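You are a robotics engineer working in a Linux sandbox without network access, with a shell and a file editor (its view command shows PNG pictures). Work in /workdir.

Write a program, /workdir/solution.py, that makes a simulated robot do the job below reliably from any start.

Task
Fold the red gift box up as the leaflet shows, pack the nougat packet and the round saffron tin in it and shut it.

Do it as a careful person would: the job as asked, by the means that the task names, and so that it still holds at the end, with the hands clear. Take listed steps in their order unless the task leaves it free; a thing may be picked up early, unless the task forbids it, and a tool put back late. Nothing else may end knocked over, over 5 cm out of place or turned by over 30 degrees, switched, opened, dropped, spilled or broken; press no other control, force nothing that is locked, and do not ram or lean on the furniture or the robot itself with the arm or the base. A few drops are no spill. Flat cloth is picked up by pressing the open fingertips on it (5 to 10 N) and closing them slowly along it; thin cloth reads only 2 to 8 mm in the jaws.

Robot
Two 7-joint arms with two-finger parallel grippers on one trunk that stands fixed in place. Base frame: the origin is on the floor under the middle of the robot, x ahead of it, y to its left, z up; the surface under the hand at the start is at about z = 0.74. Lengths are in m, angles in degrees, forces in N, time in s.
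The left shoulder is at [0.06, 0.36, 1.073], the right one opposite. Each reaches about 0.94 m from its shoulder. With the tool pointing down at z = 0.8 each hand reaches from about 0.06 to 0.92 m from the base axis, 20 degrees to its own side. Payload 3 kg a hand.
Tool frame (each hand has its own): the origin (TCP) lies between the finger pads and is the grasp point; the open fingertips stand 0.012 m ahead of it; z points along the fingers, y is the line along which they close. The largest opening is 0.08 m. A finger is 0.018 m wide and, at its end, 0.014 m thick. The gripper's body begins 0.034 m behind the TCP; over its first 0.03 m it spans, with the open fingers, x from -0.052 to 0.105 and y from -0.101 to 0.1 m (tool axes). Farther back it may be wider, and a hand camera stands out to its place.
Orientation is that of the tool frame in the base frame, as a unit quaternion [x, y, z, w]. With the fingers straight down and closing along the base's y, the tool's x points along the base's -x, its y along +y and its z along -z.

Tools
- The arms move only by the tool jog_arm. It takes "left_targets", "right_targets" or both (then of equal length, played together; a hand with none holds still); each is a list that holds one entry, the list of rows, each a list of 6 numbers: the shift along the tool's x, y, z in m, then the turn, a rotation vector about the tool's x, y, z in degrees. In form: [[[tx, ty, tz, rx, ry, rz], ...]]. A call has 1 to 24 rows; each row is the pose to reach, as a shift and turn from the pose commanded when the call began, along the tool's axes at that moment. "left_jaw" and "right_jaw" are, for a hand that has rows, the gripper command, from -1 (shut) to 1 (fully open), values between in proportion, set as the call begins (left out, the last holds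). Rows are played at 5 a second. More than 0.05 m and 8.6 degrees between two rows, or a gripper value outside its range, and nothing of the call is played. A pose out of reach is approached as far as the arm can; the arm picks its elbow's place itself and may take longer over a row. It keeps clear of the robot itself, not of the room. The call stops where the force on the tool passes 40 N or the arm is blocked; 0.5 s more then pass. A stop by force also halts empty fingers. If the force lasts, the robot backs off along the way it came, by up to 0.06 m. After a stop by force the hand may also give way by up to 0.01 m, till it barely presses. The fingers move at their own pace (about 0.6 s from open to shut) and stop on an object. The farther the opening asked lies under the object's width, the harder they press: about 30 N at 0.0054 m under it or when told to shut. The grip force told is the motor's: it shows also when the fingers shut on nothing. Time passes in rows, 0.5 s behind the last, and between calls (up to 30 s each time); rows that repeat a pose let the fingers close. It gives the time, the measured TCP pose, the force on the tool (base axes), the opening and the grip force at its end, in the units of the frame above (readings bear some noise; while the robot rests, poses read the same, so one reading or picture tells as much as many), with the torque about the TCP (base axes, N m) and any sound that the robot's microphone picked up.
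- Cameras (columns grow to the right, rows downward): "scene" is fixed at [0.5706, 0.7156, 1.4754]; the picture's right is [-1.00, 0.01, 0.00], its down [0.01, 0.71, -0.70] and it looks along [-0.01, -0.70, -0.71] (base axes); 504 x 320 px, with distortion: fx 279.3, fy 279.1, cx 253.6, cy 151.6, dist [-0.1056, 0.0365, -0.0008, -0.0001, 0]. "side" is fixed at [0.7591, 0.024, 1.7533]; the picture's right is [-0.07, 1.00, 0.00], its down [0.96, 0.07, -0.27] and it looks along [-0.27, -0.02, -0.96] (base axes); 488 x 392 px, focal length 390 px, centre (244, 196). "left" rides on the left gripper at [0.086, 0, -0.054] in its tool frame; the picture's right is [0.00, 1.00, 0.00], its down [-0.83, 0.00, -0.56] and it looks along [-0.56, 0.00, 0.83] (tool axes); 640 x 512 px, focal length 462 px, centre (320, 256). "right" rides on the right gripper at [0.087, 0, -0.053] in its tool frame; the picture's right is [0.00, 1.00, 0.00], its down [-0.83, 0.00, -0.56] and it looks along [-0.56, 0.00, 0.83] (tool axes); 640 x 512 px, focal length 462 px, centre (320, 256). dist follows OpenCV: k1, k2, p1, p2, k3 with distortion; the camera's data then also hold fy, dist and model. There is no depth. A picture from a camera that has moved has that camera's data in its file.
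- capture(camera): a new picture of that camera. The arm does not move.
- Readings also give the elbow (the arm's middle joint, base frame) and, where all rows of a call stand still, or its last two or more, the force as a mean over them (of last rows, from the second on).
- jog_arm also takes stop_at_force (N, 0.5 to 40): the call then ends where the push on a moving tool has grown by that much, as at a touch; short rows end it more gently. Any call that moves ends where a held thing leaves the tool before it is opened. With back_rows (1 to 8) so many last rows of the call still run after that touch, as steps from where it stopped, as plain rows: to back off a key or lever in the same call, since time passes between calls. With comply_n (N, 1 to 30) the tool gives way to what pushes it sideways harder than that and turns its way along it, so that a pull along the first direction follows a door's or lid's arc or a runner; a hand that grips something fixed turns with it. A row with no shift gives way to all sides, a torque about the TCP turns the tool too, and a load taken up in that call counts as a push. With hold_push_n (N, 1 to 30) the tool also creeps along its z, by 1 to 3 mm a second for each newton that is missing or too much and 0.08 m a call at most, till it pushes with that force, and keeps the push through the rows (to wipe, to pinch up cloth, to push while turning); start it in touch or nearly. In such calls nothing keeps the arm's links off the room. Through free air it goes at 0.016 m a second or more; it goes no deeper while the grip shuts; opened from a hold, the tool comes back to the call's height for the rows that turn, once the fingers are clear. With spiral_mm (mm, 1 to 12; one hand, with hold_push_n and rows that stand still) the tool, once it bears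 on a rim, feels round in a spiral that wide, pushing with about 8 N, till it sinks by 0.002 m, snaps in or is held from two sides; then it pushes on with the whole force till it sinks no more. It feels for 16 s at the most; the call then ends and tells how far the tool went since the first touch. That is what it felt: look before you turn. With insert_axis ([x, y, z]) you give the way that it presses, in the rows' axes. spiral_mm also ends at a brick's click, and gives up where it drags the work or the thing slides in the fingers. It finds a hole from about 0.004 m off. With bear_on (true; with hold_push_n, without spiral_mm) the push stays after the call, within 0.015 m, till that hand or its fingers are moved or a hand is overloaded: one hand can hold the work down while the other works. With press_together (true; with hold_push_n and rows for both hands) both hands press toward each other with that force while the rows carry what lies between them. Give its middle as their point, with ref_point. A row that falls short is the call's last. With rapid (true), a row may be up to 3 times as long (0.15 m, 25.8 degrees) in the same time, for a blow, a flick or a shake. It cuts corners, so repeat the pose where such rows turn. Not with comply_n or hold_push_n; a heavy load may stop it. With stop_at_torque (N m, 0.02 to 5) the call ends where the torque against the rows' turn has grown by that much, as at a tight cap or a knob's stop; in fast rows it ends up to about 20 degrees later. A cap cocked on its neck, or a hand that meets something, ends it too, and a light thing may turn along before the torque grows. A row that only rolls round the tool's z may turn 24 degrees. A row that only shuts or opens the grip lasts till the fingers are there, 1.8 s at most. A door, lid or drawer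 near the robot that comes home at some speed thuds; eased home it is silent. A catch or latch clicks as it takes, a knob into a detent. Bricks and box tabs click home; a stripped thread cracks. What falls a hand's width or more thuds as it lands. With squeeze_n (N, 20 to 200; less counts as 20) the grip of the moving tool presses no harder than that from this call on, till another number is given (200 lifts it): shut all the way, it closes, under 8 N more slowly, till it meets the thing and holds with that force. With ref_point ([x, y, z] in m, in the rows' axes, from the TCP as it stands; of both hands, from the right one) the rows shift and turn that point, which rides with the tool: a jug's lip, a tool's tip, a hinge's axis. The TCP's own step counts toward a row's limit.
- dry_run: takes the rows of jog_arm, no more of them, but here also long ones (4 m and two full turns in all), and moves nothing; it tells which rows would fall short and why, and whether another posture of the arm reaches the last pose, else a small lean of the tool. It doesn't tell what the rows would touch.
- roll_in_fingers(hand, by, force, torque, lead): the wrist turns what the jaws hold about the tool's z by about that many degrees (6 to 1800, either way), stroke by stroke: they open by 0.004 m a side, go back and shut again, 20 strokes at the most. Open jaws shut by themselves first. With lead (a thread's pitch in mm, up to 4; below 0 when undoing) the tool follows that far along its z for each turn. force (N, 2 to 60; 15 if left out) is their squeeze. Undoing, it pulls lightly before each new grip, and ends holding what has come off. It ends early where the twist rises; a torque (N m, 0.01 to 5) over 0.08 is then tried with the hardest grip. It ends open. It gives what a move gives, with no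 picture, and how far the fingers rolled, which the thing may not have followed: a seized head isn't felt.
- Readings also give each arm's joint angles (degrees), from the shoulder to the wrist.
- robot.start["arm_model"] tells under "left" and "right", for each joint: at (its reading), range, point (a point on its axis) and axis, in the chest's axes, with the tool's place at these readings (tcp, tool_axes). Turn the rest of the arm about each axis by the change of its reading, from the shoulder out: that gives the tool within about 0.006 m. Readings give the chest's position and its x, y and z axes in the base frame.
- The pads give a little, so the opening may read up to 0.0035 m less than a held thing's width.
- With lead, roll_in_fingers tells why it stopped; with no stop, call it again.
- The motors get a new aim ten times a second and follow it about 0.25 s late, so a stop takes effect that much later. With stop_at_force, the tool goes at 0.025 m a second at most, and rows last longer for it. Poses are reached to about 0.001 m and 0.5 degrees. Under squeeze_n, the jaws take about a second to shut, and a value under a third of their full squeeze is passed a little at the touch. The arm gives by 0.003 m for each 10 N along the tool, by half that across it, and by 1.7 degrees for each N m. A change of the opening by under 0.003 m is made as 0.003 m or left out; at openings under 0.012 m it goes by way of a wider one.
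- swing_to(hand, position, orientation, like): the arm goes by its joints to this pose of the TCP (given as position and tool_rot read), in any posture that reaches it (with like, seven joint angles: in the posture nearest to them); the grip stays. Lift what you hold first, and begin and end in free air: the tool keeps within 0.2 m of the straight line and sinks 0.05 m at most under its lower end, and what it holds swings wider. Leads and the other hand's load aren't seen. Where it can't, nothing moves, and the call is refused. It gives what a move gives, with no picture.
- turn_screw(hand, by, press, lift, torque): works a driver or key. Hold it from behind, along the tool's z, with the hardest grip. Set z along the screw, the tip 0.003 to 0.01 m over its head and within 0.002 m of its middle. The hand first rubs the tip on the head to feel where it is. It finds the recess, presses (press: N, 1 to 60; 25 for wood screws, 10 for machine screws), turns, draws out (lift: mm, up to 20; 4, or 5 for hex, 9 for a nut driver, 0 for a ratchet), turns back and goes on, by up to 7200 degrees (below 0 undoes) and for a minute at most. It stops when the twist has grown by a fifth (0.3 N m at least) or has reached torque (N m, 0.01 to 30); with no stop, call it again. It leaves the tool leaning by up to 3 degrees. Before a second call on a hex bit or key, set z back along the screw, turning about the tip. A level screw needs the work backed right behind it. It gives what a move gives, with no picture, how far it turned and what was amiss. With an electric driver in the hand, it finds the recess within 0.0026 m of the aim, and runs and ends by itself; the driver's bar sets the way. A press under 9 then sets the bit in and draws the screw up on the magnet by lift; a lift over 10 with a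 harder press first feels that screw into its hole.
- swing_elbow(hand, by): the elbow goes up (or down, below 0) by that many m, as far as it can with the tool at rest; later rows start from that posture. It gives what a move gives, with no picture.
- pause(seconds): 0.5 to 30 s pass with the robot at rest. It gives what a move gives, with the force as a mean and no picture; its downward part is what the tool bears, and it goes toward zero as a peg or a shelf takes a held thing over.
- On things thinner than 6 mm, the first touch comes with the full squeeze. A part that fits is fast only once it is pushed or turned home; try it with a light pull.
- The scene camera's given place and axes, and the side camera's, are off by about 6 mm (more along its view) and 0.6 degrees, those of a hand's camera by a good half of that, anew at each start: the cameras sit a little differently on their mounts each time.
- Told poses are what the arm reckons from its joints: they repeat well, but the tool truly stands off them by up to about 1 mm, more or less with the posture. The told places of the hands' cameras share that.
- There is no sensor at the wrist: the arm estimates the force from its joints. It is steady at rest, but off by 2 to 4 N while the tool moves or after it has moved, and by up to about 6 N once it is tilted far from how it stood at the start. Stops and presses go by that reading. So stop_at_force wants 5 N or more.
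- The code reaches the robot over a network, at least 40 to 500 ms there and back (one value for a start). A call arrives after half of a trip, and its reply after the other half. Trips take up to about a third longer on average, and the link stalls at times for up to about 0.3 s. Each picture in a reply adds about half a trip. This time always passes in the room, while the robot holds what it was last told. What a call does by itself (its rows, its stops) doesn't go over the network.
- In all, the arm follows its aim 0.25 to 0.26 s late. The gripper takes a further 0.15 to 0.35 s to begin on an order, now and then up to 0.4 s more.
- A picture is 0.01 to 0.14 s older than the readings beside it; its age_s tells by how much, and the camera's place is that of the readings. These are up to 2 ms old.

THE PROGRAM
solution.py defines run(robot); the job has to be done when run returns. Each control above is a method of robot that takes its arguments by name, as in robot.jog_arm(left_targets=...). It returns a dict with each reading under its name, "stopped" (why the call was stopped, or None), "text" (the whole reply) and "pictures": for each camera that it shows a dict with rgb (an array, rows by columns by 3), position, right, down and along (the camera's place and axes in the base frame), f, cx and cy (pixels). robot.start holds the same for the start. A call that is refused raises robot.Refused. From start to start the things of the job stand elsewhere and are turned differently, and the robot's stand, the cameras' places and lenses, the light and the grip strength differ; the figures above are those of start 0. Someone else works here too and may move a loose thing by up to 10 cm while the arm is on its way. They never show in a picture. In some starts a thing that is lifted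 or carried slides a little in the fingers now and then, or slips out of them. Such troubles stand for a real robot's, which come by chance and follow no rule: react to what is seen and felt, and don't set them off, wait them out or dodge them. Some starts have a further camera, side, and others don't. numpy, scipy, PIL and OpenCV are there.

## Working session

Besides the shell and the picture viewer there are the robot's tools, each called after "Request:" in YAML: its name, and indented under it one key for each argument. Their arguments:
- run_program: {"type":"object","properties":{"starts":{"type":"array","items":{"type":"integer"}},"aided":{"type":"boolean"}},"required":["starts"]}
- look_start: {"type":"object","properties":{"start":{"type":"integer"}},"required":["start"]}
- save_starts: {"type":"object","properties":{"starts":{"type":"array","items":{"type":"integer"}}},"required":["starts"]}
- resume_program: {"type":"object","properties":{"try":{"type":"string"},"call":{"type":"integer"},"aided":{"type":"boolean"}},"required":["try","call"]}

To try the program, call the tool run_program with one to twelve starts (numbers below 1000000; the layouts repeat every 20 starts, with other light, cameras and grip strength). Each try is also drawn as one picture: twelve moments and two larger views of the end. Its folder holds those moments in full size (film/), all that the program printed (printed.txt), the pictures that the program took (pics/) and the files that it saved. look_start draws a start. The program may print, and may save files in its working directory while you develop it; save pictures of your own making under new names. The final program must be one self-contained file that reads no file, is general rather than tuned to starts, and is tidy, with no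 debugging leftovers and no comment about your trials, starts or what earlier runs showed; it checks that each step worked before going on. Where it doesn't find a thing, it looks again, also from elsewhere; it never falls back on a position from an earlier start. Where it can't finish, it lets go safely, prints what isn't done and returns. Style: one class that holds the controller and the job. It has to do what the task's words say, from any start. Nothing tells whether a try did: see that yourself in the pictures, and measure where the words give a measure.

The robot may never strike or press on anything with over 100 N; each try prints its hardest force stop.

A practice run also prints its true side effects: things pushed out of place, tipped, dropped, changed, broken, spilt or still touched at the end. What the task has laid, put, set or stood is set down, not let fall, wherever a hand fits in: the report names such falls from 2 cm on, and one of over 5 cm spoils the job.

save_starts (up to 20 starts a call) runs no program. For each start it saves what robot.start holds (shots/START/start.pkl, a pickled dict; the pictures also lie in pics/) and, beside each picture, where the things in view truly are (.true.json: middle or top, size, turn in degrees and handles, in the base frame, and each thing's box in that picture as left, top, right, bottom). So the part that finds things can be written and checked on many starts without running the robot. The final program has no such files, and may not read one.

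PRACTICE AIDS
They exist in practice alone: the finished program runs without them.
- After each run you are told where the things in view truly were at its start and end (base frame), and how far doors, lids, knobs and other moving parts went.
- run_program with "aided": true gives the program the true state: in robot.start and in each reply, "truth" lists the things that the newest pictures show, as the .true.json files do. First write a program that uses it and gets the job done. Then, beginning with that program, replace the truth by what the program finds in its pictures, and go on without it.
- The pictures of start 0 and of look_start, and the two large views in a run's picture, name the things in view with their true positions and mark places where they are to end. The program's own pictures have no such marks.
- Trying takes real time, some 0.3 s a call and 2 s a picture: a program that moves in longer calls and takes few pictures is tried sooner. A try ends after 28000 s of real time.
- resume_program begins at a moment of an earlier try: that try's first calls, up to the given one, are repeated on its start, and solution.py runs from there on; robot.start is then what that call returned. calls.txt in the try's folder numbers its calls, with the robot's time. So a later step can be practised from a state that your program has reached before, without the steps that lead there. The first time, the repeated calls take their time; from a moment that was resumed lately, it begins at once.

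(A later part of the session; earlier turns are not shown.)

Request:
run_program:
  starts: [407,420,427,431,440,447,451,460,467,471]

```text
start 407: the program ran to its end; ended at 842 s after 485 calls; force stops 1, the hardest at 40 N; side effects: none; picture: runs/130_start407/film.png
truly, at the start (base frame, m): red gift box middle [0.511, 0.16, 0.741], turned -30.0 degrees; nougat packet middle [0.658, -0.121, 0.759], turned -120.0 degrees; red gift box inside top [0.513, 0.164, 0.742], turned -30.0 degrees; round saffron tin middle [0.571, -0.079, 0.758], turned -108.0 degrees; red gift box left back ear middle [0.46, 0.288, 0.741], turned to 0.0 degrees (shut 90.0, open 0.0); red gift box back wall middle [0.554, 0.236, 0.741], turned to -0.0 degrees (shut 90.0, open 0.0); red gift box left lid wing middle [0.511, 0.361, 0.741], turned to 0.0 degrees (shut 90.0, open 0.0); red gift box left outer wall middle [0.41, 0.219, 0.741], turned to -0.0 degrees (shut 90.0, open 0.0); red gift box left wall top middle [0.381, 0.235, 0.741], turned to -0.0 degrees (shut 90.0, open 0.0); red gift box lid middle [0.597, 0.31, 0.741], turned to 0.0 degrees (shut 90.0, open 0.0); red gift box left inner wall middle [0.352, 0.252, 0.741], turned to -0.0 degrees (shut 90.0, open 0.0); gift board middle [0.618, -0.102, 0.744], turned -116.0 degrees; red gift box left front ear middle [0.375, 0.14, 0.741], turned to -0.0 degrees (shut 90.0, open 0.0); red gift box tuck flap middle [0.639, 0.381, 0.741], turned to -0.0 degrees (shut 90.0, open 0.0); red gift box right back ear middle [0.647, 0.18, 0.741], turned to 0.0 degrees (shut 90.0, open 0.0); red gift box front wall middle [0.468, 0.085, 0.741], turned to 0.0 degrees (shut 90.0, open 0.0)
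truly, at the end (base frame, m): red gift box middle [0.483, 0.211, 0.741], turned -91.0 degrees; nougat packet middle [0.488, 0.242, 0.752], turned 179.0 degrees; red gift box inside top [0.487, 0.211, 0.742], turned -91.0 degrees; round saffron tin middle [0.481, 0.184, 0.751], turned -109.0 degrees; red gift box left wall top middle [0.485, 0.295, 0.803], turned to 88.9 degrees (shut 90.0, open 0.0); red gift box right wall top middle [0.481, 0.128, 0.803], turned to 88.6 degrees (shut 90.0, open 0.0); red gift box left lid wing middle [0.485, 0.288, 0.778], turned to 92.1 degrees (shut 90.0, open 0.0); red gift box left outer wall middle [0.485, 0.297, 0.772], turned to 89.6 degrees (shut 90.0, open 0.0); red gift box left inner wall middle [0.485, 0.292, 0.773], turned to 90.4 degrees (shut 90.0, open 0.0); red gift box left front ear middle [0.453, 0.296, 0.771], turned to 89.7 degrees (shut 90.0, open 0.0); red gift box lid middle [0.483, 0.211, 0.801], turned to 91.3 degrees (shut 90.0, open 0.0); red gift box right front ear middle [0.449, 0.128, 0.771], turned to 89.5 degrees (shut 90.0, open 0.0); red gift box right lid wing middle [0.481, 0.135, 0.778], turned to 93.0 degrees (shut 90.0, open 0.0); red gift box left back ear middle [0.516, 0.294, 0.77], turned to 89.5 degrees (shut 90.0, open 0.0); red gift box right outer wall middle [0.481, 0.125, 0.772], turned to 89.6 degrees (shut 90.0, open 0.0); red gift box right inner wall middle [0.481, 0.13, 0.773], turned to 90.7 degrees (shut 90.0, open 0.0)
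truly, parts that move: red gift box left back ear turns from 90 (shut) to 0 (open) degrees: 0 at the start, -24.5 to 155.9 on the way, 89.5 at the end; red gift box back wall turns from 90 (shut) to 0 (open) degrees: -0 at the start, -0 to 150.7 on the way, 90.9 at the end; red gift box left lid wing turns from 90 (shut) to 0 (open) degrees: 0 at the start, 0 to 160.2 on the way, 92.1 at the end; red gift box left outer wall turns from 90 (shut) to 0 (open) degrees: -0 at the start, -0.7 to 90.5 on the way, 89.6 at the end; red gift box left wall top turns from 90 (shut) to 0 (open) degrees: -0 at the start, -0.4 to 90.1 on the way, 88.9 at the end; red gift box lid turns from 90 (shut) to 0 (open) degrees: 0 at the start, -25.5 to 91.4 on the way, 91.3 at the end; red gift box left inner wall turns from 90 (shut) to 0 (open) degrees: -0 at the start, -0 to 140.4 on the way, 90.4 at the end; red gift box left front ear turns from 90 (shut) to 0 (open) degrees: -0 at the start, -18.9 to 171.9 on the way, 89.7 at the end
The box is folded, packed and shut.

start 420: the program ran to its end; ended at 866 s after 498 calls; force stops 0; side effects: none; picture: runs/130_start420/film.png
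truly, at the start (base frame, m): red gift box middle [0.552, 0.146, 0.741], turned -9.0 degrees; nougat packet middle [0.446, -0.228, 0.759], turned 36.0 degrees; red gift box inside top [0.552, 0.15, 0.742], turned -9.0 degrees; round saffron tin middle [0.508, -0.302, 0.758], turned 48.0 degrees; red gift box back wall middle [0.565, 0.232, 0.741], turned to -0.0 degrees (shut 90.0, open 0.0); red gift box lid middle [0.578, 0.317, 0.741], turned to 0.0 degrees (shut 90.0, open 0.0); red gift box right back ear middle [0.672, 0.214, 0.741], turned to 0.0 degrees (shut 90.0, open 0.0); red gift box right lid wing middle [0.678, 0.303, 0.741], turned to 0.0 degrees (shut 90.0, open 0.0); red gift box left back ear middle [0.458, 0.247, 0.741], turned to 0.0 degrees (shut 90.0, open 0.0); red gift box right outer wall middle [0.667, 0.128, 0.741], turned to -0.0 degrees (shut 90.0, open 0.0); red gift box left lid wing middle [0.479, 0.334, 0.741], turned to 0.0 degrees (shut 90.0, open 0.0); red gift box tuck flap middle [0.591, 0.399, 0.741], turned to -0.0 degrees (shut 90.0, open 0.0); red gift box right wall top middle [0.7, 0.123, 0.741], turned to 0.0 degrees (shut 90.0, open 0.0); red gift box left outer wall middle [0.436, 0.164, 0.741], turned to -0.0 degrees (shut 90.0, open 0.0); red gift box right inner wall middle [0.733, 0.118, 0.741], turned to 0.0 degrees (shut 90.0, open 0.0); red gift box front wall middle [0.538, 0.061, 0.741], turned to 0.0 degrees (shut 90.0, open 0.0)
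truly, at the end (base frame, m): red gift box middle [0.483, 0.209, 0.741], turned -92.0 degrees; nougat packet middle [0.487, 0.241, 0.752], turned -2.0 degrees; red gift box inside top [0.487, 0.209, 0.742], turned -92.0 degrees; round saffron tin middle [0.479, 0.182, 0.751], turned 45.0 degrees; red gift box left wall top middle [0.486, 0.292, 0.803], turned to 89.2 degrees (shut 90.0, open 0.0); red gift box right wall top middle [0.479, 0.125, 0.803], turned to 91.4 degrees (shut 90.0, open 0.0); red gift box left lid wing middle [0.486, 0.286, 0.778], turned to 89.3 degrees (shut 90.0, open 0.0); red gift box left front ear middle [0.455, 0.294, 0.771], turned to 89.5 degrees (shut 90.0, open 0.0); red gift box left outer wall middle [0.486, 0.295, 0.772], turned to 89.6 degrees (shut 90.0, open 0.0); red gift box left inner wall middle [0.486, 0.29, 0.773], turned to 90.1 degrees (shut 90.0, open 0.0); red gift box lid middle [0.483, 0.209, 0.801], turned to 91.3 degrees (shut 90.0, open 0.0); red gift box right front ear middle [0.447, 0.127, 0.771], turned to 89.6 degrees (shut 90.0, open 0.0); red gift box right lid wing middle [0.479, 0.133, 0.778], turned to 95.4 degrees (shut 90.0, open 0.0); red gift box left back ear middle [0.517, 0.291, 0.77], turned to 89.5 degrees (shut 90.0, open 0.0); red gift box right outer wall middle [0.479, 0.123, 0.772], turned to 89.6 degrees (shut 90.0, open 0.0); red gift box right inner wall middle [0.479, 0.128, 0.772], turned to 87.9 degrees (shut 90.0, open 0.0)
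truly, parts that move: red gift box back wall turns from 90 (shut) to 0 (open) degrees: -0 at the start, -0 to 149.8 on the way, 90.9 at the end; red gift box lid turns from 90 (shut) to 0 (open) degrees: 0 at the start, -18.1 to 91.5 on the way, 91.3 at the end; red gift box right back ear turns from 90 (shut) to 0 (open) degrees: 0 at the start, -21.9 to 155.7 on the way, 89.5 at the end; red gift box right lid wing turns from 90 (shut) to 0 (open) degrees: 0 at the start, 0 to 166.6 on the way, 95.4 at the end; red gift box left back ear turns from 90 (shut) to 0 (open) degrees: 0 at the start, -21.9 to 155 on the way, 89.5 at the end; red gift box right outer wall turns from 90 (shut) to 0 (open) degrees: -0 at the start, -7 to 90.4 on the way, 89.6 at the end; red gift box left lid wing turns from 90 (shut) to 0 (open) degrees: 0 at the start, 0 to 157.9 on the way, 89.3 at the end; red gift box tuck flap turns from 90 (shut) to 0 (open) degrees: -0 at the start, -33.7 to 123.9 on the way, 88.3 at the end
Looking again: stopped in row 6 (right hand): the held thing left the tool; the commanded pose is now the measured one
The box is folded, packed and shut.

start 427: the program ran to its end; ended at 859 s after 463 calls; force stops 0; side effects: none; picture: runs/130_start427/film.png
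truly, at the start (base frame, m): red gift box middle [0.511, 0.16, 0.741], turned -30.0 degrees; nougat packet middle [0.658, -0.121, 0.759], turned -120.0 degrees; red gift box inside top [0.513, 0.164, 0.742], turned -30.0 degrees; round saffron tin middle [0.571, -0.079, 0.758], turned -108.0 degrees; gift board middle [0.618, -0.102, 0.744], turned -116.0 degrees; red gift box left back ear middle [0.46, 0.288, 0.741], turned to 0.0 degrees (shut 90.0, open 0.0); red gift box right front ear middle [0.562, 0.032, 0.741], turned to -0.0 degrees (shut 90.0, open 0.0); red gift box back wall middle [0.554, 0.236, 0.741], turned to -0.0 degrees (shut 90.0, open 0.0); red gift box left outer wall middle [0.41, 0.219, 0.741], turned to -0.0 degrees (shut 90.0, open 0.0); red gift box left wall top middle [0.381, 0.235, 0.741], turned to -0.0 degrees (shut 90.0, open 0.0); red gift box left lid wing middle [0.511, 0.361, 0.741], turned to 0.0 degrees (shut 90.0, open 0.0); red gift box left inner wall middle [0.352, 0.252, 0.741], turned to -0.0 degrees (shut 90.0, open 0.0); red gift box lid middle [0.597, 0.31, 0.741], turned to 0.0 degrees (shut 90.0, open 0.0); red gift box left front ear middle [0.375, 0.14, 0.741], turned to -0.0 degrees (shut 90.0, open 0.0); red gift box right inner wall middle [0.67, 0.069, 0.741], turned to 0.0 degrees (shut 90.0, open 0.0); red gift box front wall middle [0.468, 0.085, 0.741], turned to 0.0 degrees (shut 90.0, open 0.0)
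truly, at the end (base frame, m): red gift box middle [0.484, 0.219, 0.741], turned -93.0 degrees; nougat packet middle [0.491, 0.243, 0.752], turned 178.0 degrees; red gift box inside top [0.488, 0.218, 0.742], turned -93.0 degrees; round saffron tin middle [0.482, 0.19, 0.751], turned -109.0 degrees; red gift box left wall top middle [0.489, 0.302, 0.803], turned to 94.1 degrees (shut 90.0, open 0.0); red gift box right wall top middle [0.48, 0.135, 0.803], turned to 88.6 degrees (shut 90.0, open 0.0); red gift box left lid wing middle [0.489, 0.295, 0.778], turned to 92.3 degrees (shut 90.0, open 0.0); red gift box left front ear middle [0.457, 0.304, 0.771], turned to 89.5 degrees (shut 90.0, open 0.0); red gift box left outer wall middle [0.489, 0.304, 0.772], turned to 89.6 degrees (shut 90.0, open 0.0); red gift box left inner wall middle [0.489, 0.299, 0.772], turned to 85.2 degrees (shut 90.0, open 0.0); red gift box lid middle [0.485, 0.219, 0.801], turned to 91.4 degrees (shut 90.0, open 0.0); red gift box right front ear middle [0.448, 0.137, 0.771], turned to 89.5 degrees (shut 90.0, open 0.0); red gift box left back ear middle [0.52, 0.3, 0.77], turned to 89.5 degrees (shut 90.0, open 0.0); red gift box right lid wing middle [0.48, 0.143, 0.778], turned to 93.3 degrees (shut 90.0, open 0.0); red gift box right outer wall middle [0.48, 0.133, 0.772], turned to 89.6 degrees (shut 90.0, open 0.0); red gift box right inner wall middle [0.48, 0.138, 0.773], turned to 90.7 degrees (shut 90.0, open 0.0)
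truly, parts that move: red gift box left back ear turns from 90 (shut) to 0 (open) degrees: 0 at the start, -23.1 to 156.5 on the way, 89.5 at the end; red gift box right front ear turns from 90 (shut) to 0 (open) degrees: -0 at the start, -22.7 to 168.5 on the way, 89.5 at the end; red gift box back wall turns from 90 (shut) to 0 (open) degrees: -0 at the start, -0 to 150.2 on the way, 90.7 at the end; red gift box left outer wall turns from 90 (shut) to 0 (open) degrees: -0 at the start, -0.5 to 90.5 on the way, 89.6 at the end; red gift box left wall top turns from 90 (shut) to 0 (open) degrees: -0 at the start, -0.3 to 95.1 on the way, 94.1 at the end; red gift box left lid wing turns from 90 (shut) to 0 (open) degrees: 0 at the start, 0 to 162.3 on the way, 92.3 at the end; red gift box left inner wall turns from 90 (shut) to 0 (open) degrees: -0 at the start, -0 to 140.6 on the way, 85.2 at the end; red gift box lid turns from 90 (shut) to 0 (open) degrees: 0 at the start, -25.4 to 91.5 on the way, 91.4 at the end
The box is folded, packed and shut.

start 431: the program ran to its end; ended at 987 s after 508 calls; force stops 1, the hardest at 40 N; side effects: none; picture: runs/130_start431/film.png
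truly, at the start (base frame, m): red gift box middle [0.454, 0.089, 0.741], turned -99.0 degrees; nougat packet middle [0.375, -0.197, 0.759], turned 15.0 degrees; red gift box inside top [0.458, 0.089, 0.742], turned -99.0 degrees; round saffron tin middle [0.407, -0.289, 0.758], turned 27.0 degrees; red gift box left lid wing middle [0.642, 0.162, 0.741], turned to 0.0 degrees (shut 90.0, open 0.0); red gift box left back ear middle [0.555, 0.183, 0.741], turned to 0.0 degrees (shut 90.0, open 0.0); red gift box lid middle [0.625, 0.063, 0.741], turned to 0.0 degrees (shut 90.0, open 0.0); red gift box tuck flap middle [0.707, 0.05, 0.741], turned to -0.0 degrees (shut 90.0, open 0.0); gift board middle [0.39, -0.24, 0.744], turned 19.0 degrees; red gift box back wall middle [0.54, 0.076, 0.741], turned to -0.0 degrees (shut 90.0, open 0.0); gift box leaflet middle [0.886, 0.037, 0.873], turned -77.0 degrees; red gift box left wall top middle [0.477, 0.238, 0.741], turned to 0.0 degrees (shut 90.0, open 0.0); red gift box left outer wall middle [0.472, 0.205, 0.741], turned to -0.0 degrees (shut 90.0, open 0.0); red gift box left inner wall middle [0.482, 0.27, 0.741], turned to 0.0 degrees (shut 90.0, open 0.0); red gift box right lid wing middle [0.611, -0.037, 0.741], turned to 0.0 degrees (shut 90.0, open 0.0); red gift box right inner wall middle [0.426, -0.092, 0.741], turned to 0.0 degrees (shut 90.0, open 0.0)
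truly, at the end (base frame, m): red gift box middle [0.482, 0.211, 0.741], turned -92.0 degrees; nougat packet middle [0.491, 0.242, 0.752], turned -2.0 degrees; red gift box inside top [0.486, 0.211, 0.742], turned -92.0 degrees; round saffron tin middle [0.479, 0.182, 0.751], turned 25.0 degrees; red gift box left wall top middle [0.486, 0.295, 0.803], turned to 87.6 degrees (shut 90.0, open 0.0); red gift box right wall top middle [0.479, 0.127, 0.803], turned to 92.8 degrees (shut 90.0, open 0.0); red gift box left lid wing middle [0.486, 0.287, 0.778], turned to 92.9 degrees (shut 90.0, open 0.0); red gift box left outer wall middle [0.486, 0.297, 0.772], turned to 89.6 degrees (shut 90.0, open 0.0); red gift box left front ear middle [0.454, 0.296, 0.771], turned to 89.5 degrees (shut 90.0, open 0.0); red gift box left inner wall middle [0.486, 0.292, 0.773], turned to 91.8 degrees (shut 90.0, open 0.0); red gift box lid middle [0.483, 0.211, 0.801], turned to 91.5 degrees (shut 90.0, open 0.0); red gift box right front ear middle [0.447, 0.129, 0.771], turned to 89.5 degrees (shut 90.0, open 0.0); red gift box right lid wing middle [0.479, 0.135, 0.778], turned to 94.4 degrees (shut 90.0, open 0.0); red gift box left back ear middle [0.517, 0.293, 0.77], turned to 89.5 degrees (shut 90.0, open 0.0); red gift box right outer wall middle [0.479, 0.125, 0.772], turned to 89.6 degrees (shut 90.0, open 0.0); red gift box right inner wall middle [0.479, 0.13, 0.772], turned to 86.5 degrees (shut 90.0, open 0.0)
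truly, parts that move: red gift box left lid wing turns from 90 (shut) to 0 (open) degrees: 0 at the start, 0 to 160.8 on the way, 92.9 at the end; red gift box left back ear turns from 90 (shut) to 0 (open) degrees: 0 at the start, -23.7 to 154.9 on the way, 89.5 at the end; red gift box lid turns from 90 (shut) to 0 (open) degrees: 0 at the start, -24.6 to 91.5 on the way, 91.5 at the end; red gift box tuck flap turns from 90 (shut) to 0 (open) degrees: -0 at the start, -37.8 to 122 on the way, 88.1 at the end; red gift box back wall turns from 90 (shut) to 0 (open) degrees: -0 at the start, -0 to 150.4 on the way, 90.7 at the end; red gift box left wall top turns from 90 (shut) to 0 (open) degrees: 0 at the start, -0.4 to 88.1 on the way, 87.6 at the end; red gift box left outer wall turns from 90 (shut) to 0 (open) degrees: -0 at the start, -0.7 to 90.5 on the way, 89.6 at the end; red gift box left inner wall turns from 90 (shut) to 0 (open) degrees: 0 at the start, 0 to 125.8 on the way, 91.8 at the end
The box is folded, packed and shut.

start 440: the program ran to its end; ended at 1011 s after 639 calls; force stops 3, the hardest at 40 N; side effects: none; picture: runs/130_start440/film.png
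truly, at the start (base frame, m): red gift box middle [0.552, 0.146, 0.741], turned -9.0 degrees; nougat packet middle [0.446, -0.228, 0.759], turned 36.0 degrees; red gift box inside top [0.552, 0.15, 0.742], turned -9.0 degrees; round saffron tin middle [0.508, -0.302, 0.758], turned 48.0 degrees; gift board middle [0.475, -0.262, 0.744], turned 40.0 degrees; red gift box back wall middle [0.565, 0.232, 0.741], turned to -0.0 degrees (shut 90.0, open 0.0); red gift box left back ear middle [0.458, 0.247, 0.741], turned to 0.0 degrees (shut 90.0, open 0.0); red gift box left outer wall middle [0.436, 0.164, 0.741], turned to -0.0 degrees (shut 90.0, open 0.0); red gift box lid middle [0.578, 0.317, 0.741], turned to 0.0 degrees (shut 90.0, open 0.0); red gift box left wall top middle [0.403, 0.169, 0.741], turned to 0.0 degrees (shut 90.0, open 0.0); red gift box left lid wing middle [0.479, 0.334, 0.741], turned to 0.0 degrees (shut 90.0, open 0.0); red gift box right back ear middle [0.672, 0.214, 0.741], turned to 0.0 degrees (shut 90.0, open 0.0); red gift box front wall middle [0.538, 0.061, 0.741], turned to 0.0 degrees (shut 90.0, open 0.0); red gift box left inner wall middle [0.371, 0.174, 0.741], turned to 0.0 degrees (shut 90.0, open 0.0); red gift box left front ear middle [0.432, 0.078, 0.741], turned to -0.0 degrees (shut 90.0, open 0.0); red gift box right outer wall middle [0.667, 0.128, 0.741], turned to -0.0 degrees (shut 90.0, open 0.0)
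truly, at the end (base frame, m): red gift box middle [0.485, 0.214, 0.741], turned -90.0 degrees; nougat packet middle [0.49, 0.244, 0.752], turned 1.0 degrees; red gift box inside top [0.489, 0.214, 0.742], turned -90.0 degrees; round saffron tin middle [0.483, 0.186, 0.751], turned 48.0 degrees; red gift box left wall top middle [0.485, 0.298, 0.803], turned to 89.0 degrees (shut 90.0, open 0.0); red gift box right wall top middle [0.484, 0.13, 0.803], turned to 88.7 degrees (shut 90.0, open 0.0); red gift box left lid wing middle [0.485, 0.292, 0.778], turned to 89.1 degrees (shut 90.0, open 0.0); red gift box left outer wall middle [0.485, 0.3, 0.772], turned to 89.6 degrees (shut 90.0, open 0.0); red gift box left inner wall middle [0.485, 0.295, 0.773], turned to 90.3 degrees (shut 90.0, open 0.0); red gift box left front ear middle [0.453, 0.298, 0.771], turned to 89.5 degrees (shut 90.0, open 0.0); red gift box lid middle [0.485, 0.214, 0.801], turned to 91.2 degrees (shut 90.0, open 0.0); red gift box right front ear middle [0.453, 0.131, 0.771], turned to 89.5 degrees (shut 90.0, open 0.0); red gift box right lid wing middle [0.484, 0.137, 0.778], turned to 91.4 degrees (shut 90.0, open 0.0); red gift box left back ear middle [0.516, 0.298, 0.77], turned to 89.5 degrees (shut 90.0, open 0.0); red gift box right outer wall middle [0.484, 0.128, 0.772], turned to 89.6 degrees (shut 90.0, open 0.0); red gift box right inner wall middle [0.484, 0.133, 0.773], turned to 90.6 degrees (shut 90.0, open 0.0)
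truly, parts that move: red gift box back wall turns from 90 (shut) to 0 (open) degrees: -0 at the start, -0 to 150.9 on the way, 90.9 at the end; red gift box left back ear turns from 90 (shut) to 0 (open) degrees: 0 at the start, -25.1 to 156.5 on the way, 89.5 at the end; red gift box left outer wall turns from 90 (shut) to 0 (open) degrees: -0 at the start, -0.7 to 90.5 on the way, 89.6 at the end; red gift box lid turns from 90 (shut) to 0 (open) degrees: 0 at the start, -18.2 to 91.5 on the way, 91.2 at the end; red gift box left wall top turns from 90 (shut) to 0 (open) degrees: 0 at the start, -0.4 to 89.3 on the way, 89 at the end; red gift box left lid wing turns from 90 (shut) to 0 (open) degrees: 0 at the start, 0 to 158.3 on the way, 89.1 at the end; red gift box right back ear turns from 90 (shut) to 0 (open) degrees: 0 at the start, -25.1 to 156.5 on the way, 89.5 at the end; red gift box front wall turns from 90 (shut) to 0 (open) degrees: 0 at the start, 0 to 152 on the way, 89.4 at the end
Looking again: a flap does not come up from the table
The box is folded, packed and shut.

start 447: the program ran to its end; ended at 792 s after 473 calls; force stops 1, the hardest at 40 N; side effects: none; picture: runs/130_start447/film.png
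truly, at the start (base frame, m): red gift box middle [0.511, 0.16, 0.741], turned -30.0 degrees; nougat packet middle [0.658, -0.121, 0.759], turned -120.0 degrees; red gift box inside top [0.513, 0.164, 0.742], turned -30.0 degrees; round saffron tin middle [0.571, -0.079, 0.758], turned -108.0 degrees; gift board middle [0.618, -0.102, 0.744], turned -116.0 degrees; red gift box back wall middle [0.554, 0.236, 0.741], turned to -0.0 degrees (shut 90.0, open 0.0); red gift box right front ear middle [0.562, 0.032, 0.741], turned to -0.0 degrees (shut 90.0, open 0.0); red gift box left back ear middle [0.46, 0.288, 0.741], turned to 0.0 degrees (shut 90.0, open 0.0); red gift box lid middle [0.597, 0.31, 0.741], turned to 0.0 degrees (shut 90.0, open 0.0); red gift box left outer wall middle [0.41, 0.219, 0.741], turned to -0.0 degrees (shut 90.0, open 0.0); red gift box left lid wing middle [0.511, 0.361, 0.741], turned to 0.0 degrees (shut 90.0, open 0.0); red gift box right inner wall middle [0.67, 0.069, 0.741], turned to 0.0 degrees (shut 90.0, open 0.0); red gift box right back ear middle [0.647, 0.18, 0.741], turned to 0.0 degrees (shut 90.0, open 0.0); red gift box left wall top middle [0.381, 0.235, 0.741], turned to -0.0 degrees (shut 90.0, open 0.0); red gift box right outer wall middle [0.612, 0.102, 0.741], turned to -0.0 degrees (shut 90.0, open 0.0); red gift box front wall middle [0.468, 0.085, 0.741], turned to 0.0 degrees (shut 90.0, open 0.0)
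truly, at the end (base frame, m): red gift box middle [0.483, 0.219, 0.741], turned -92.0 degrees; nougat packet middle [0.49, 0.246, 0.752], turned 180.0 degrees; red gift box inside top [0.487, 0.219, 0.742], turned -92.0 degrees; round saffron tin middle [0.479, 0.191, 0.751], turned -110.0 degrees; red gift box left wall top middle [0.486, 0.303, 0.803], turned to 93.8 degrees (shut 90.0, open 0.0); red gift box right wall top middle [0.48, 0.135, 0.803], turned to 88.5 degrees (shut 90.0, open 0.0); red gift box left lid wing middle [0.486, 0.295, 0.778], turned to 94.1 degrees (shut 90.0, open 0.0); red gift box left outer wall middle [0.487, 0.305, 0.772], turned to 89.6 degrees (shut 90.0, open 0.0); red gift box left front ear middle [0.455, 0.304, 0.771], turned to 89.5 degrees (shut 90.0, open 0.0); red gift box left inner wall middle [0.486, 0.3, 0.772], turned to 85.6 degrees (shut 90.0, open 0.0); red gift box lid middle [0.484, 0.219, 0.801], turned to 91.4 degrees (shut 90.0, open 0.0); red gift box right front ear middle [0.448, 0.137, 0.771], turned to 89.5 degrees (shut 90.0, open 0.0); red gift box left back ear middle [0.517, 0.302, 0.77], turned to 89.5 degrees (shut 90.0, open 0.0); red gift box right lid wing middle [0.48, 0.143, 0.778], turned to 93.5 degrees (shut 90.0, open 0.0); red gift box right outer wall middle [0.48, 0.133, 0.772], turned to 89.6 degrees (shut 90.0, open 0.0); red gift box right inner wall middle [0.48, 0.138, 0.773], turned to 90.8 degrees (shut 90.0, open 0.0)
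truly, parts that move: red gift box back wall turns from 90 (shut) to 0 (open) degrees: -0 at the start, -0 to 150.7 on the way, 90.8 at the end; red gift box right front ear turns from 90 (shut) to 0 (open) degrees: -0 at the start, -23.8 to 161.6 on the way, 89.5 at the end; red gift box left back ear turns from 90 (shut) to 0 (open) degrees: 0 at the start, -24.7 to 156 on the way, 89.5 at the end; red gift box lid turns from 90 (shut) to 0 (open) degrees: 0 at the start, -23.6 to 91.5 on the way, 91.4 at the end; red gift box left outer wall turns from 90 (shut) to 0 (open) degrees: -0 at the start, -0.6 to 90.5 on the way, 89.6 at the end; red gift box left lid wing turns from 90 (shut) to 0 (open) degrees: 0 at the start, 0 to 163.4 on the way, 94.1 at the end; red gift box right inner wall turns from 90 (shut) to 0 (open) degrees: 0 at the start, 0 to 141.1 on the way, 90.8 at the end; red gift box right back ear turns from 90 (shut) to 0 (open) degrees: 0 at the start, -24.7 to 157.4 on the way, 89.5 at the end
The box is folded, packed and shut.

start 451: the program ran to its end; ended at 909 s after 540 calls; force stops 0; side effects: none; picture: runs/130_start451/film.png
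truly, at the start (base frame, m): red gift box middle [0.454, 0.089, 0.741], turned -99.0 degrees; nougat packet middle [0.375, -0.197, 0.759], turned 15.0 degrees; red gift box inside top [0.458, 0.089, 0.742], turned -99.0 degrees; round saffron tin middle [0.407, -0.289, 0.758], turned 27.0 degrees; red gift box left lid wing middle [0.642, 0.162, 0.741], turned to 0.0 degrees (shut 90.0, open 0.0); red gift box left back ear middle [0.555, 0.183, 0.741], turned to 0.0 degrees (shut 90.0, open 0.0); red gift box lid middle [0.625, 0.063, 0.741], turned to 0.0 degrees (shut 90.0, open 0.0); red gift box tuck flap middle [0.707, 0.05, 0.741], turned to -0.0 degrees (shut 90.0, open 0.0); gift box leaflet middle [0.886, 0.037, 0.873], turned -77.0 degrees; red gift box back wall middle [0.54, 0.076, 0.741], turned to -0.0 degrees (shut 90.0, open 0.0); gift board middle [0.39, -0.24, 0.744], turned 19.0 degrees; red gift box left outer wall middle [0.472, 0.205, 0.741], turned to -0.0 degrees (shut 90.0, open 0.0); red gift box left wall top middle [0.477, 0.238, 0.741], turned to 0.0 degrees (shut 90.0, open 0.0); red gift box left inner wall middle [0.482, 0.27, 0.741], turned to 0.0 degrees (shut 90.0, open 0.0); red gift box right lid wing middle [0.611, -0.037, 0.741], turned to 0.0 degrees (shut 90.0, open 0.0); red gift box right back ear middle [0.522, -0.031, 0.741], turned to 0.0 degrees (shut 90.0, open 0.0)
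truly, at the end (base frame, m): red gift box middle [0.487, 0.215, 0.741], turned -91.0 degrees; nougat packet middle [0.494, 0.244, 0.752], turned 1.0 degrees; red gift box inside top [0.491, 0.215, 0.742], turned -91.0 degrees; round saffron tin middle [0.484, 0.188, 0.751], turned 25.0 degrees; red gift box left wall top middle [0.489, 0.299, 0.803], turned to 96.0 degrees (shut 90.0, open 0.0); red gift box right wall top middle [0.485, 0.132, 0.803], turned to 89.4 degrees (shut 90.0, open 0.0); red gift box left lid wing middle [0.489, 0.292, 0.778], turned to 91.2 degrees (shut 90.0, open 0.0); red gift box left front ear middle [0.457, 0.3, 0.771], turned to 89.5 degrees (shut 90.0, open 0.0); red gift box left outer wall middle [0.489, 0.301, 0.772], turned to 89.6 degrees (shut 90.0, open 0.0); red gift box left inner wall middle [0.489, 0.296, 0.772], turned to 83.3 degrees (shut 90.0, open 0.0); red gift box lid middle [0.487, 0.215, 0.801], turned to 91.3 degrees (shut 90.0, open 0.0); red gift box right front ear middle [0.453, 0.133, 0.771], turned to 89.5 degrees (shut 90.0, open 0.0); red gift box right lid wing middle [0.485, 0.138, 0.778], turned to 90.7 degrees (shut 90.0, open 0.0); red gift box left back ear middle [0.52, 0.298, 0.77], turned to 89.5 degrees (shut 90.0, open 0.0); red gift box right outer wall middle [0.485, 0.129, 0.772], turned to 89.6 degrees (shut 90.0, open 0.0); red gift box right inner wall middle [0.485, 0.135, 0.773], turned to 90.0 degrees (shut 90.0, open 0.0)
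truly, parts that move: red gift box left lid wing turns from 90 (shut) to 0 (open) degrees: 0 at the start, 0 to 158.1 on the way, 91.2 at the end; red gift box left back ear turns from 90 (shut) to 0 (open) degrees: 0 at the start, -23 to 154.8 on the way, 89.5 at the end; red gift box lid turns from 90 (shut) to 0 (open) degrees: 0 at the start, -26.6 to 91.5 on the way, 91.3 at the end; red gift box tuck flap turns from 90 (shut) to 0 (open) degrees: -0 at the start, -34.4 to 121.4 on the way, 88.3 at the end; red gift box back wall turns from 90 (shut) to 0 (open) degrees: -0 at the start, -0 to 150.2 on the way, 90.9 at the end; red gift box left outer wall turns from 90 (shut) to 0 (open) degrees: -0 at the start, -0.7 to 90.5 on the way, 89.6 at the end; red gift box left wall top turns from 90 (shut) to 0 (open) degrees: 0 at the start, -0.4 to 96.9 on the way, 96 at the end; red gift box left inner wall turns from 90 (shut) to 0 (open) degrees: 0 at the start, 0 to 140.7 on the way, 83.3 at the end
Looking again: stopped in row 2 (right hand): the held thing left the tool; the commanded pose is now the measured one
The box is folded, packed and shut.

start 460: the program ran to its end; ended at 902 s after 499 calls; force stops 0; side effects: none; picture: runs/130_start460/film.png
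truly, at the start (base frame, m): red gift box middle [0.552, 0.146, 0.741], turned -9.0 degrees; nougat packet middle [0.446, -0.228, 0.759], turned 36.0 degrees; red gift box inside top [0.552, 0.15, 0.742], turned -9.0 degrees; round saffron tin middle [0.508, -0.302, 0.758], turned 48.0 degrees; red gift box back wall middle [0.565, 0.232, 0.741], turned to -0.0 degrees (shut 90.0, open 0.0); red gift box right back ear middle [0.672, 0.214, 0.741], turned to 0.0 degrees (shut 90.0, open 0.0); red gift box right outer wall middle [0.667, 0.128, 0.741], turned to -0.0 degrees (shut 90.0, open 0.0); red gift box right lid wing middle [0.678, 0.303, 0.741], turned to 0.0 degrees (shut 90.0, open 0.0); red gift box lid middle [0.578, 0.317, 0.741], turned to 0.0 degrees (shut 90.0, open 0.0); red gift box right wall top middle [0.7, 0.123, 0.741], turned to 0.0 degrees (shut 90.0, open 0.0); gift board middle [0.475, -0.262, 0.744], turned 40.0 degrees; red gift box right inner wall middle [0.733, 0.118, 0.741], turned to 0.0 degrees (shut 90.0, open 0.0); red gift box left back ear middle [0.458, 0.247, 0.741], turned to 0.0 degrees (shut 90.0, open 0.0); red gift box front wall middle [0.538, 0.061, 0.741], turned to 0.0 degrees (shut 90.0, open 0.0); red gift box right front ear middle [0.645, 0.045, 0.741], turned to -0.0 degrees (shut 90.0, open 0.0); red gift box left lid wing middle [0.479, 0.334, 0.741], turned to 0.0 degrees (shut 90.0, open 0.0)
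truly, at the end (base frame, m): red gift box middle [0.482, 0.214, 0.741], turned -92.0 degrees; nougat packet middle [0.488, 0.243, 0.752], turned 0.0 degrees; red gift box inside top [0.486, 0.214, 0.742], turned -92.0 degrees; round saffron tin middle [0.48, 0.185, 0.751], turned 48.0 degrees; red gift box left wall top middle [0.484, 0.298, 0.803], turned to 87.9 degrees (shut 90.0, open 0.0); red gift box right wall top middle [0.479, 0.131, 0.803], turned to 88.9 degrees (shut 90.0, open 0.0); red gift box left lid wing middle [0.484, 0.291, 0.778], turned to 92.3 degrees (shut 90.0, open 0.0); red gift box left outer wall middle [0.485, 0.3, 0.772], turned to 89.6 degrees (shut 90.0, open 0.0); red gift box left inner wall middle [0.484, 0.295, 0.773], turned to 91.4 degrees (shut 90.0, open 0.0); red gift box left front ear middle [0.453, 0.299, 0.771], turned to 89.6 degrees (shut 90.0, open 0.0); red gift box lid middle [0.482, 0.214, 0.801], turned to 91.3 degrees (shut 90.0, open 0.0); red gift box right front ear middle [0.448, 0.132, 0.771], turned to 89.5 degrees (shut 90.0, open 0.0); red gift box right lid wing middle [0.479, 0.138, 0.778], turned to 94.1 degrees (shut 90.0, open 0.0); red gift box left back ear middle [0.515, 0.297, 0.77], turned to 89.5 degrees (shut 90.0, open 0.0); red gift box right outer wall middle [0.479, 0.128, 0.772], turned to 89.6 degrees (shut 90.0, open 0.0); red gift box right inner wall middle [0.479, 0.133, 0.773], turned to 90.4 degrees (shut 90.0, open 0.0)
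truly, parts that move: red gift box back wall turns from 90 (shut) to 0 (open) degrees: -0 at the start, -0 to 150.5 on the way, 90.9 at the end; red gift box right back ear turns from 90 (shut) to 0 (open) degrees: 0 at the start, -24.2 to 155 on the way, 89.5 at the end; red gift box right outer wall turns from 90 (shut) to 0 (open) degrees: -0 at the start, -0.7 to 90.5 on the way, 89.6 at the end; red gift box right lid wing turns from 90 (shut) to 0 (open) degrees: 0 at the start, 0 to 162.4 on the way, 94.1 at the end; red gift box lid turns from 90 (shut) to 0 (open) degrees: 0 at the start, -26 to 91.5 on the way, 91.3 at the end; red gift box right wall top turns from 90 (shut) to 0 (open) degrees: 0 at the start, -0.4 to 90 on the way, 88.9 at the end; red gift box right inner wall turns from 90 (shut) to 0 (open) degrees: 0 at the start, 0 to 141.3 on the way, 90.4 at the end; red gift box left back ear turns from 90 (shut) to 0 (open) degrees: 0 at the start, -24.2 to 155.1 on the way, 89.5 at the end
Looking again: stopped in row 1 (right hand): the held thing left the tool; the commanded pose is now the measured one
The box is folded, packed and shut.

start 467: the program ran to its end; ended at 992 s after 470 calls; force stops 0; side effects: none; picture: runs/130_start467/film.png
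truly, at the start (base frame, m): red gift box middle [0.511, 0.16, 0.741], turned -30.0 degrees; nougat packet middle [0.658, -0.121, 0.759], turned -120.0 degrees; red gift box inside top [0.513, 0.164, 0.742], turned -30.0 degrees; round saffron tin middle [0.571, -0.079, 0.758], turned -108.0 degrees; red gift box back wall middle [0.554, 0.236, 0.741], turned to -0.0 degrees (shut 90.0, open 0.0); red gift box lid middle [0.597, 0.31, 0.741], turned to 0.0 degrees (shut 90.0, open 0.0); red gift box left back ear middle [0.46, 0.288, 0.741], turned to 0.0 degrees (shut 90.0, open 0.0); red gift box left lid wing middle [0.511, 0.361, 0.741], turned to 0.0 degrees (shut 90.0, open 0.0); red gift box right back ear middle [0.647, 0.18, 0.741], turned to 0.0 degrees (shut 90.0, open 0.0); red gift box right lid wing middle [0.685, 0.261, 0.741], turned to 0.0 degrees (shut 90.0, open 0.0); red gift box tuck flap middle [0.639, 0.381, 0.741], turned to -0.0 degrees (shut 90.0, open 0.0); red gift box left outer wall middle [0.41, 0.219, 0.741], turned to -0.0 degrees (shut 90.0, open 0.0); red gift box right outer wall middle [0.612, 0.102, 0.741], turned to -0.0 degrees (shut 90.0, open 0.0); gift board middle [0.618, -0.102, 0.744], turned -116.0 degrees; red gift box left wall top middle [0.381, 0.235, 0.741], turned to -0.0 degrees (shut 90.0, open 0.0); red gift box right wall top middle [0.641, 0.085, 0.741], turned to 0.0 degrees (shut 90.0, open 0.0)
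truly, at the end (base frame, m): red gift box middle [0.483, 0.21, 0.741], turned -92.0 degrees; nougat packet middle [0.489, 0.243, 0.752], turned 179.0 degrees; red gift box inside top [0.487, 0.21, 0.742], turned -92.0 degrees; round saffron tin middle [0.481, 0.183, 0.751], turned -110.0 degrees; red gift box left wall top middle [0.485, 0.294, 0.803], turned to 89.2 degrees (shut 90.0, open 0.0); red gift box right wall top middle [0.48, 0.126, 0.803], turned to 88.9 degrees (shut 90.0, open 0.0); red gift box left lid wing middle [0.485, 0.286, 0.778], turned to 93.5 degrees (shut 90.0, open 0.0); red gift box left outer wall middle [0.485, 0.296, 0.772], turned to 89.6 degrees (shut 90.0, open 0.0); red gift box left front ear middle [0.454, 0.294, 0.771], turned to 89.5 degrees (shut 90.0, open 0.0); red gift box left inner wall middle [0.485, 0.291, 0.773], turned to 90.2 degrees (shut 90.0, open 0.0); red gift box lid middle [0.483, 0.21, 0.801], turned to 91.3 degrees (shut 90.0, open 0.0); red gift box right front ear middle [0.449, 0.127, 0.771], turned to 89.5 degrees (shut 90.0, open 0.0); red gift box left back ear middle [0.516, 0.293, 0.77], turned to 89.5 degrees (shut 90.0, open 0.0); red gift box right lid wing middle [0.48, 0.134, 0.778], turned to 94.7 degrees (shut 90.0, open 0.0); red gift box right outer wall middle [0.48, 0.124, 0.772], turned to 89.6 degrees (shut 90.0, open 0.0); red gift box right inner wall middle [0.48, 0.129, 0.773], turned to 90.4 degrees (shut 90.0, open 0.0)
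truly, parts that move: red gift box back wall turns from 90 (shut) to 0 (open) degrees: -0 at the start, -0 to 150.8 on the way, 90.9 at the end; red gift box lid turns from 90 (shut) to 0 (open) degrees: 0 at the start, -18.6 to 91.5 on the way, 91.3 at the end; red gift box left back ear turns from 90 (shut) to 0 (open) degrees: 0 at the start, -25 to 155.9 on the way, 89.5 at the end; red gift box left lid wing turns from 90 (shut) to 0 (open) degrees: 0 at the start, 0 to 161.9 on the way, 93.5 at the end; red gift box right back ear turns from 90 (shut) to 0 (open) degrees: 0 at the start, -25 to 155.9 on the way, 89.5 at the end; red gift box right lid wing turns from 90 (shut) to 0 (open) degrees: 0 at the start, 0 to 163.5 on the way, 94.7 at the end; red gift box tuck flap turns from 90 (shut) to 0 (open) degrees: -0 at the start, -37.3 to 123.9 on the way, 88.3 at the end; red gift box left outer wall turns from 90 (shut) to 0 (open) degrees: -0 at the start, -0.5 to 90.5 on the way, 89.6 at the end
The box is folded, packed and shut.

start 471: the program ran to its end; ended at 883 s after 529 calls; force stops 0; side effects: none; picture: runs/130_start471/film.png
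truly, at the start (base frame, m): red gift box middle [0.454, 0.089, 0.741], turned -99.0 degrees; nougat packet middle [0.375, -0.197, 0.759], turned 15.0 degrees; red gift box inside top [0.458, 0.089, 0.742], turned -99.0 degrees; round saffron tin middle [0.407, -0.289, 0.758], turned 27.0 degrees; gift board middle [0.39, -0.24, 0.744], turned 19.0 degrees; red gift box right inner wall middle [0.426, -0.092, 0.741], turned to 0.0 degrees (shut 90.0, open 0.0); red gift box right back ear middle [0.522, -0.031, 0.741], turned to 0.0 degrees (shut 90.0, open 0.0); red gift box right wall top middle [0.431, -0.059, 0.741], turned to 0.0 degrees (shut 90.0, open 0.0); red gift box right lid wing middle [0.611, -0.037, 0.741], turned to 0.0 degrees (shut 90.0, open 0.0); red gift box left back ear middle [0.555, 0.183, 0.741], turned to 0.0 degrees (shut 90.0, open 0.0); red gift box left outer wall middle [0.472, 0.205, 0.741], turned to -0.0 degrees (shut 90.0, open 0.0); red gift box left wall top middle [0.477, 0.238, 0.741], turned to 0.0 degrees (shut 90.0, open 0.0); red gift box right outer wall middle [0.436, -0.026, 0.741], turned to -0.0 degrees (shut 90.0, open 0.0); red gift box left inner wall middle [0.483, 0.27, 0.741], turned to 0.0 degrees (shut 90.0, open 0.0); red gift box back wall middle [0.54, 0.076, 0.741], turned to -0.0 degrees (shut 90.0, open 0.0); red gift box left lid wing middle [0.642, 0.162, 0.741], turned to 0.0 degrees (shut 90.0, open 0.0)
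truly, at the end (base frame, m): red gift box middle [0.48, 0.217, 0.741], turned -94.0 degrees; nougat packet middle [0.485, 0.244, 0.752], turned -3.0 degrees; red gift box inside top [0.484, 0.217, 0.742], turned -94.0 degrees; round saffron tin middle [0.475, 0.188, 0.751], turned 25.0 degrees; red gift box left wall top middle [0.486, 0.3, 0.803], turned to 96.2 degrees (shut 90.0, open 0.0); red gift box right wall top middle [0.473, 0.133, 0.803], turned to 90.1 degrees (shut 90.0, open 0.0); red gift box left lid wing middle [0.485, 0.293, 0.778], turned to 92.9 degrees (shut 90.0, open 0.0); red gift box left outer wall middle [0.486, 0.303, 0.772], turned to 89.6 degrees (shut 90.0, open 0.0); red gift box left front ear middle [0.455, 0.303, 0.771], turned to 89.5 degrees (shut 90.0, open 0.0); red gift box left inner wall middle [0.486, 0.298, 0.772], turned to 83.1 degrees (shut 90.0, open 0.0); red gift box lid middle [0.48, 0.217, 0.801], turned to 91.4 degrees (shut 90.0, open 0.0); red gift box right front ear middle [0.442, 0.136, 0.771], turned to 89.5 degrees (shut 90.0, open 0.0); red gift box left back ear middle [0.517, 0.298, 0.77], turned to 89.5 degrees (shut 90.0, open 0.0); red gift box right lid wing middle [0.474, 0.141, 0.778], turned to 93.5 degrees (shut 90.0, open 0.0); red gift box right outer wall middle [0.473, 0.131, 0.772], turned to 89.6 degrees (shut 90.0, open 0.0); red gift box right inner wall middle [0.473, 0.136, 0.773], turned to 89.2 degrees (shut 90.0, open 0.0)
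truly, parts that move: red gift box right inner wall turns from 90 (shut) to 0 (open) degrees: 0 at the start, 0 to 141.2 on the way, 89.2 at the end; red gift box right back ear turns from 90 (shut) to 0 (open) degrees: 0 at the start, -23 to 155.6 on the way, 89.5 at the end; red gift box right wall top turns from 90 (shut) to 0 (open) degrees: 0 at the start, -0.4 to 91.3 on the way, 90.1 at the end; red gift box right lid wing turns from 90 (shut) to 0 (open) degrees: 0 at the start, 0 to 163.6 on the way, 93.5 at the end; red gift box left back ear turns from 90 (shut) to 0 (open) degrees: 0 at the start, -23 to 155.6 on the way, 89.5 at the end; red gift box left outer wall turns from 90 (shut) to 0 (open) degrees: -0 at the start, -0.6 to 90.5 on the way, 89.6 at the end; red gift box left wall top turns from 90 (shut) to 0 (open) degrees: 0 at the start, -0.4 to 96.9 on the way, 96.2 at the end; red gift box right outer wall turns from 90 (shut) to 0 (open) degrees: -0 at the start, -0.9 to 90.5 on the way, 89.6 at the end
Looking again: the saffron tin is no longer where it was
The box is folded, packed and shut.
```

```bash
cd /workdir; cmp solution.py job.py && cmp solution.py tmp/job_130.py && echo same; wc solution.py
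```

```text
same
 1429  8011 69059 solution.py
```

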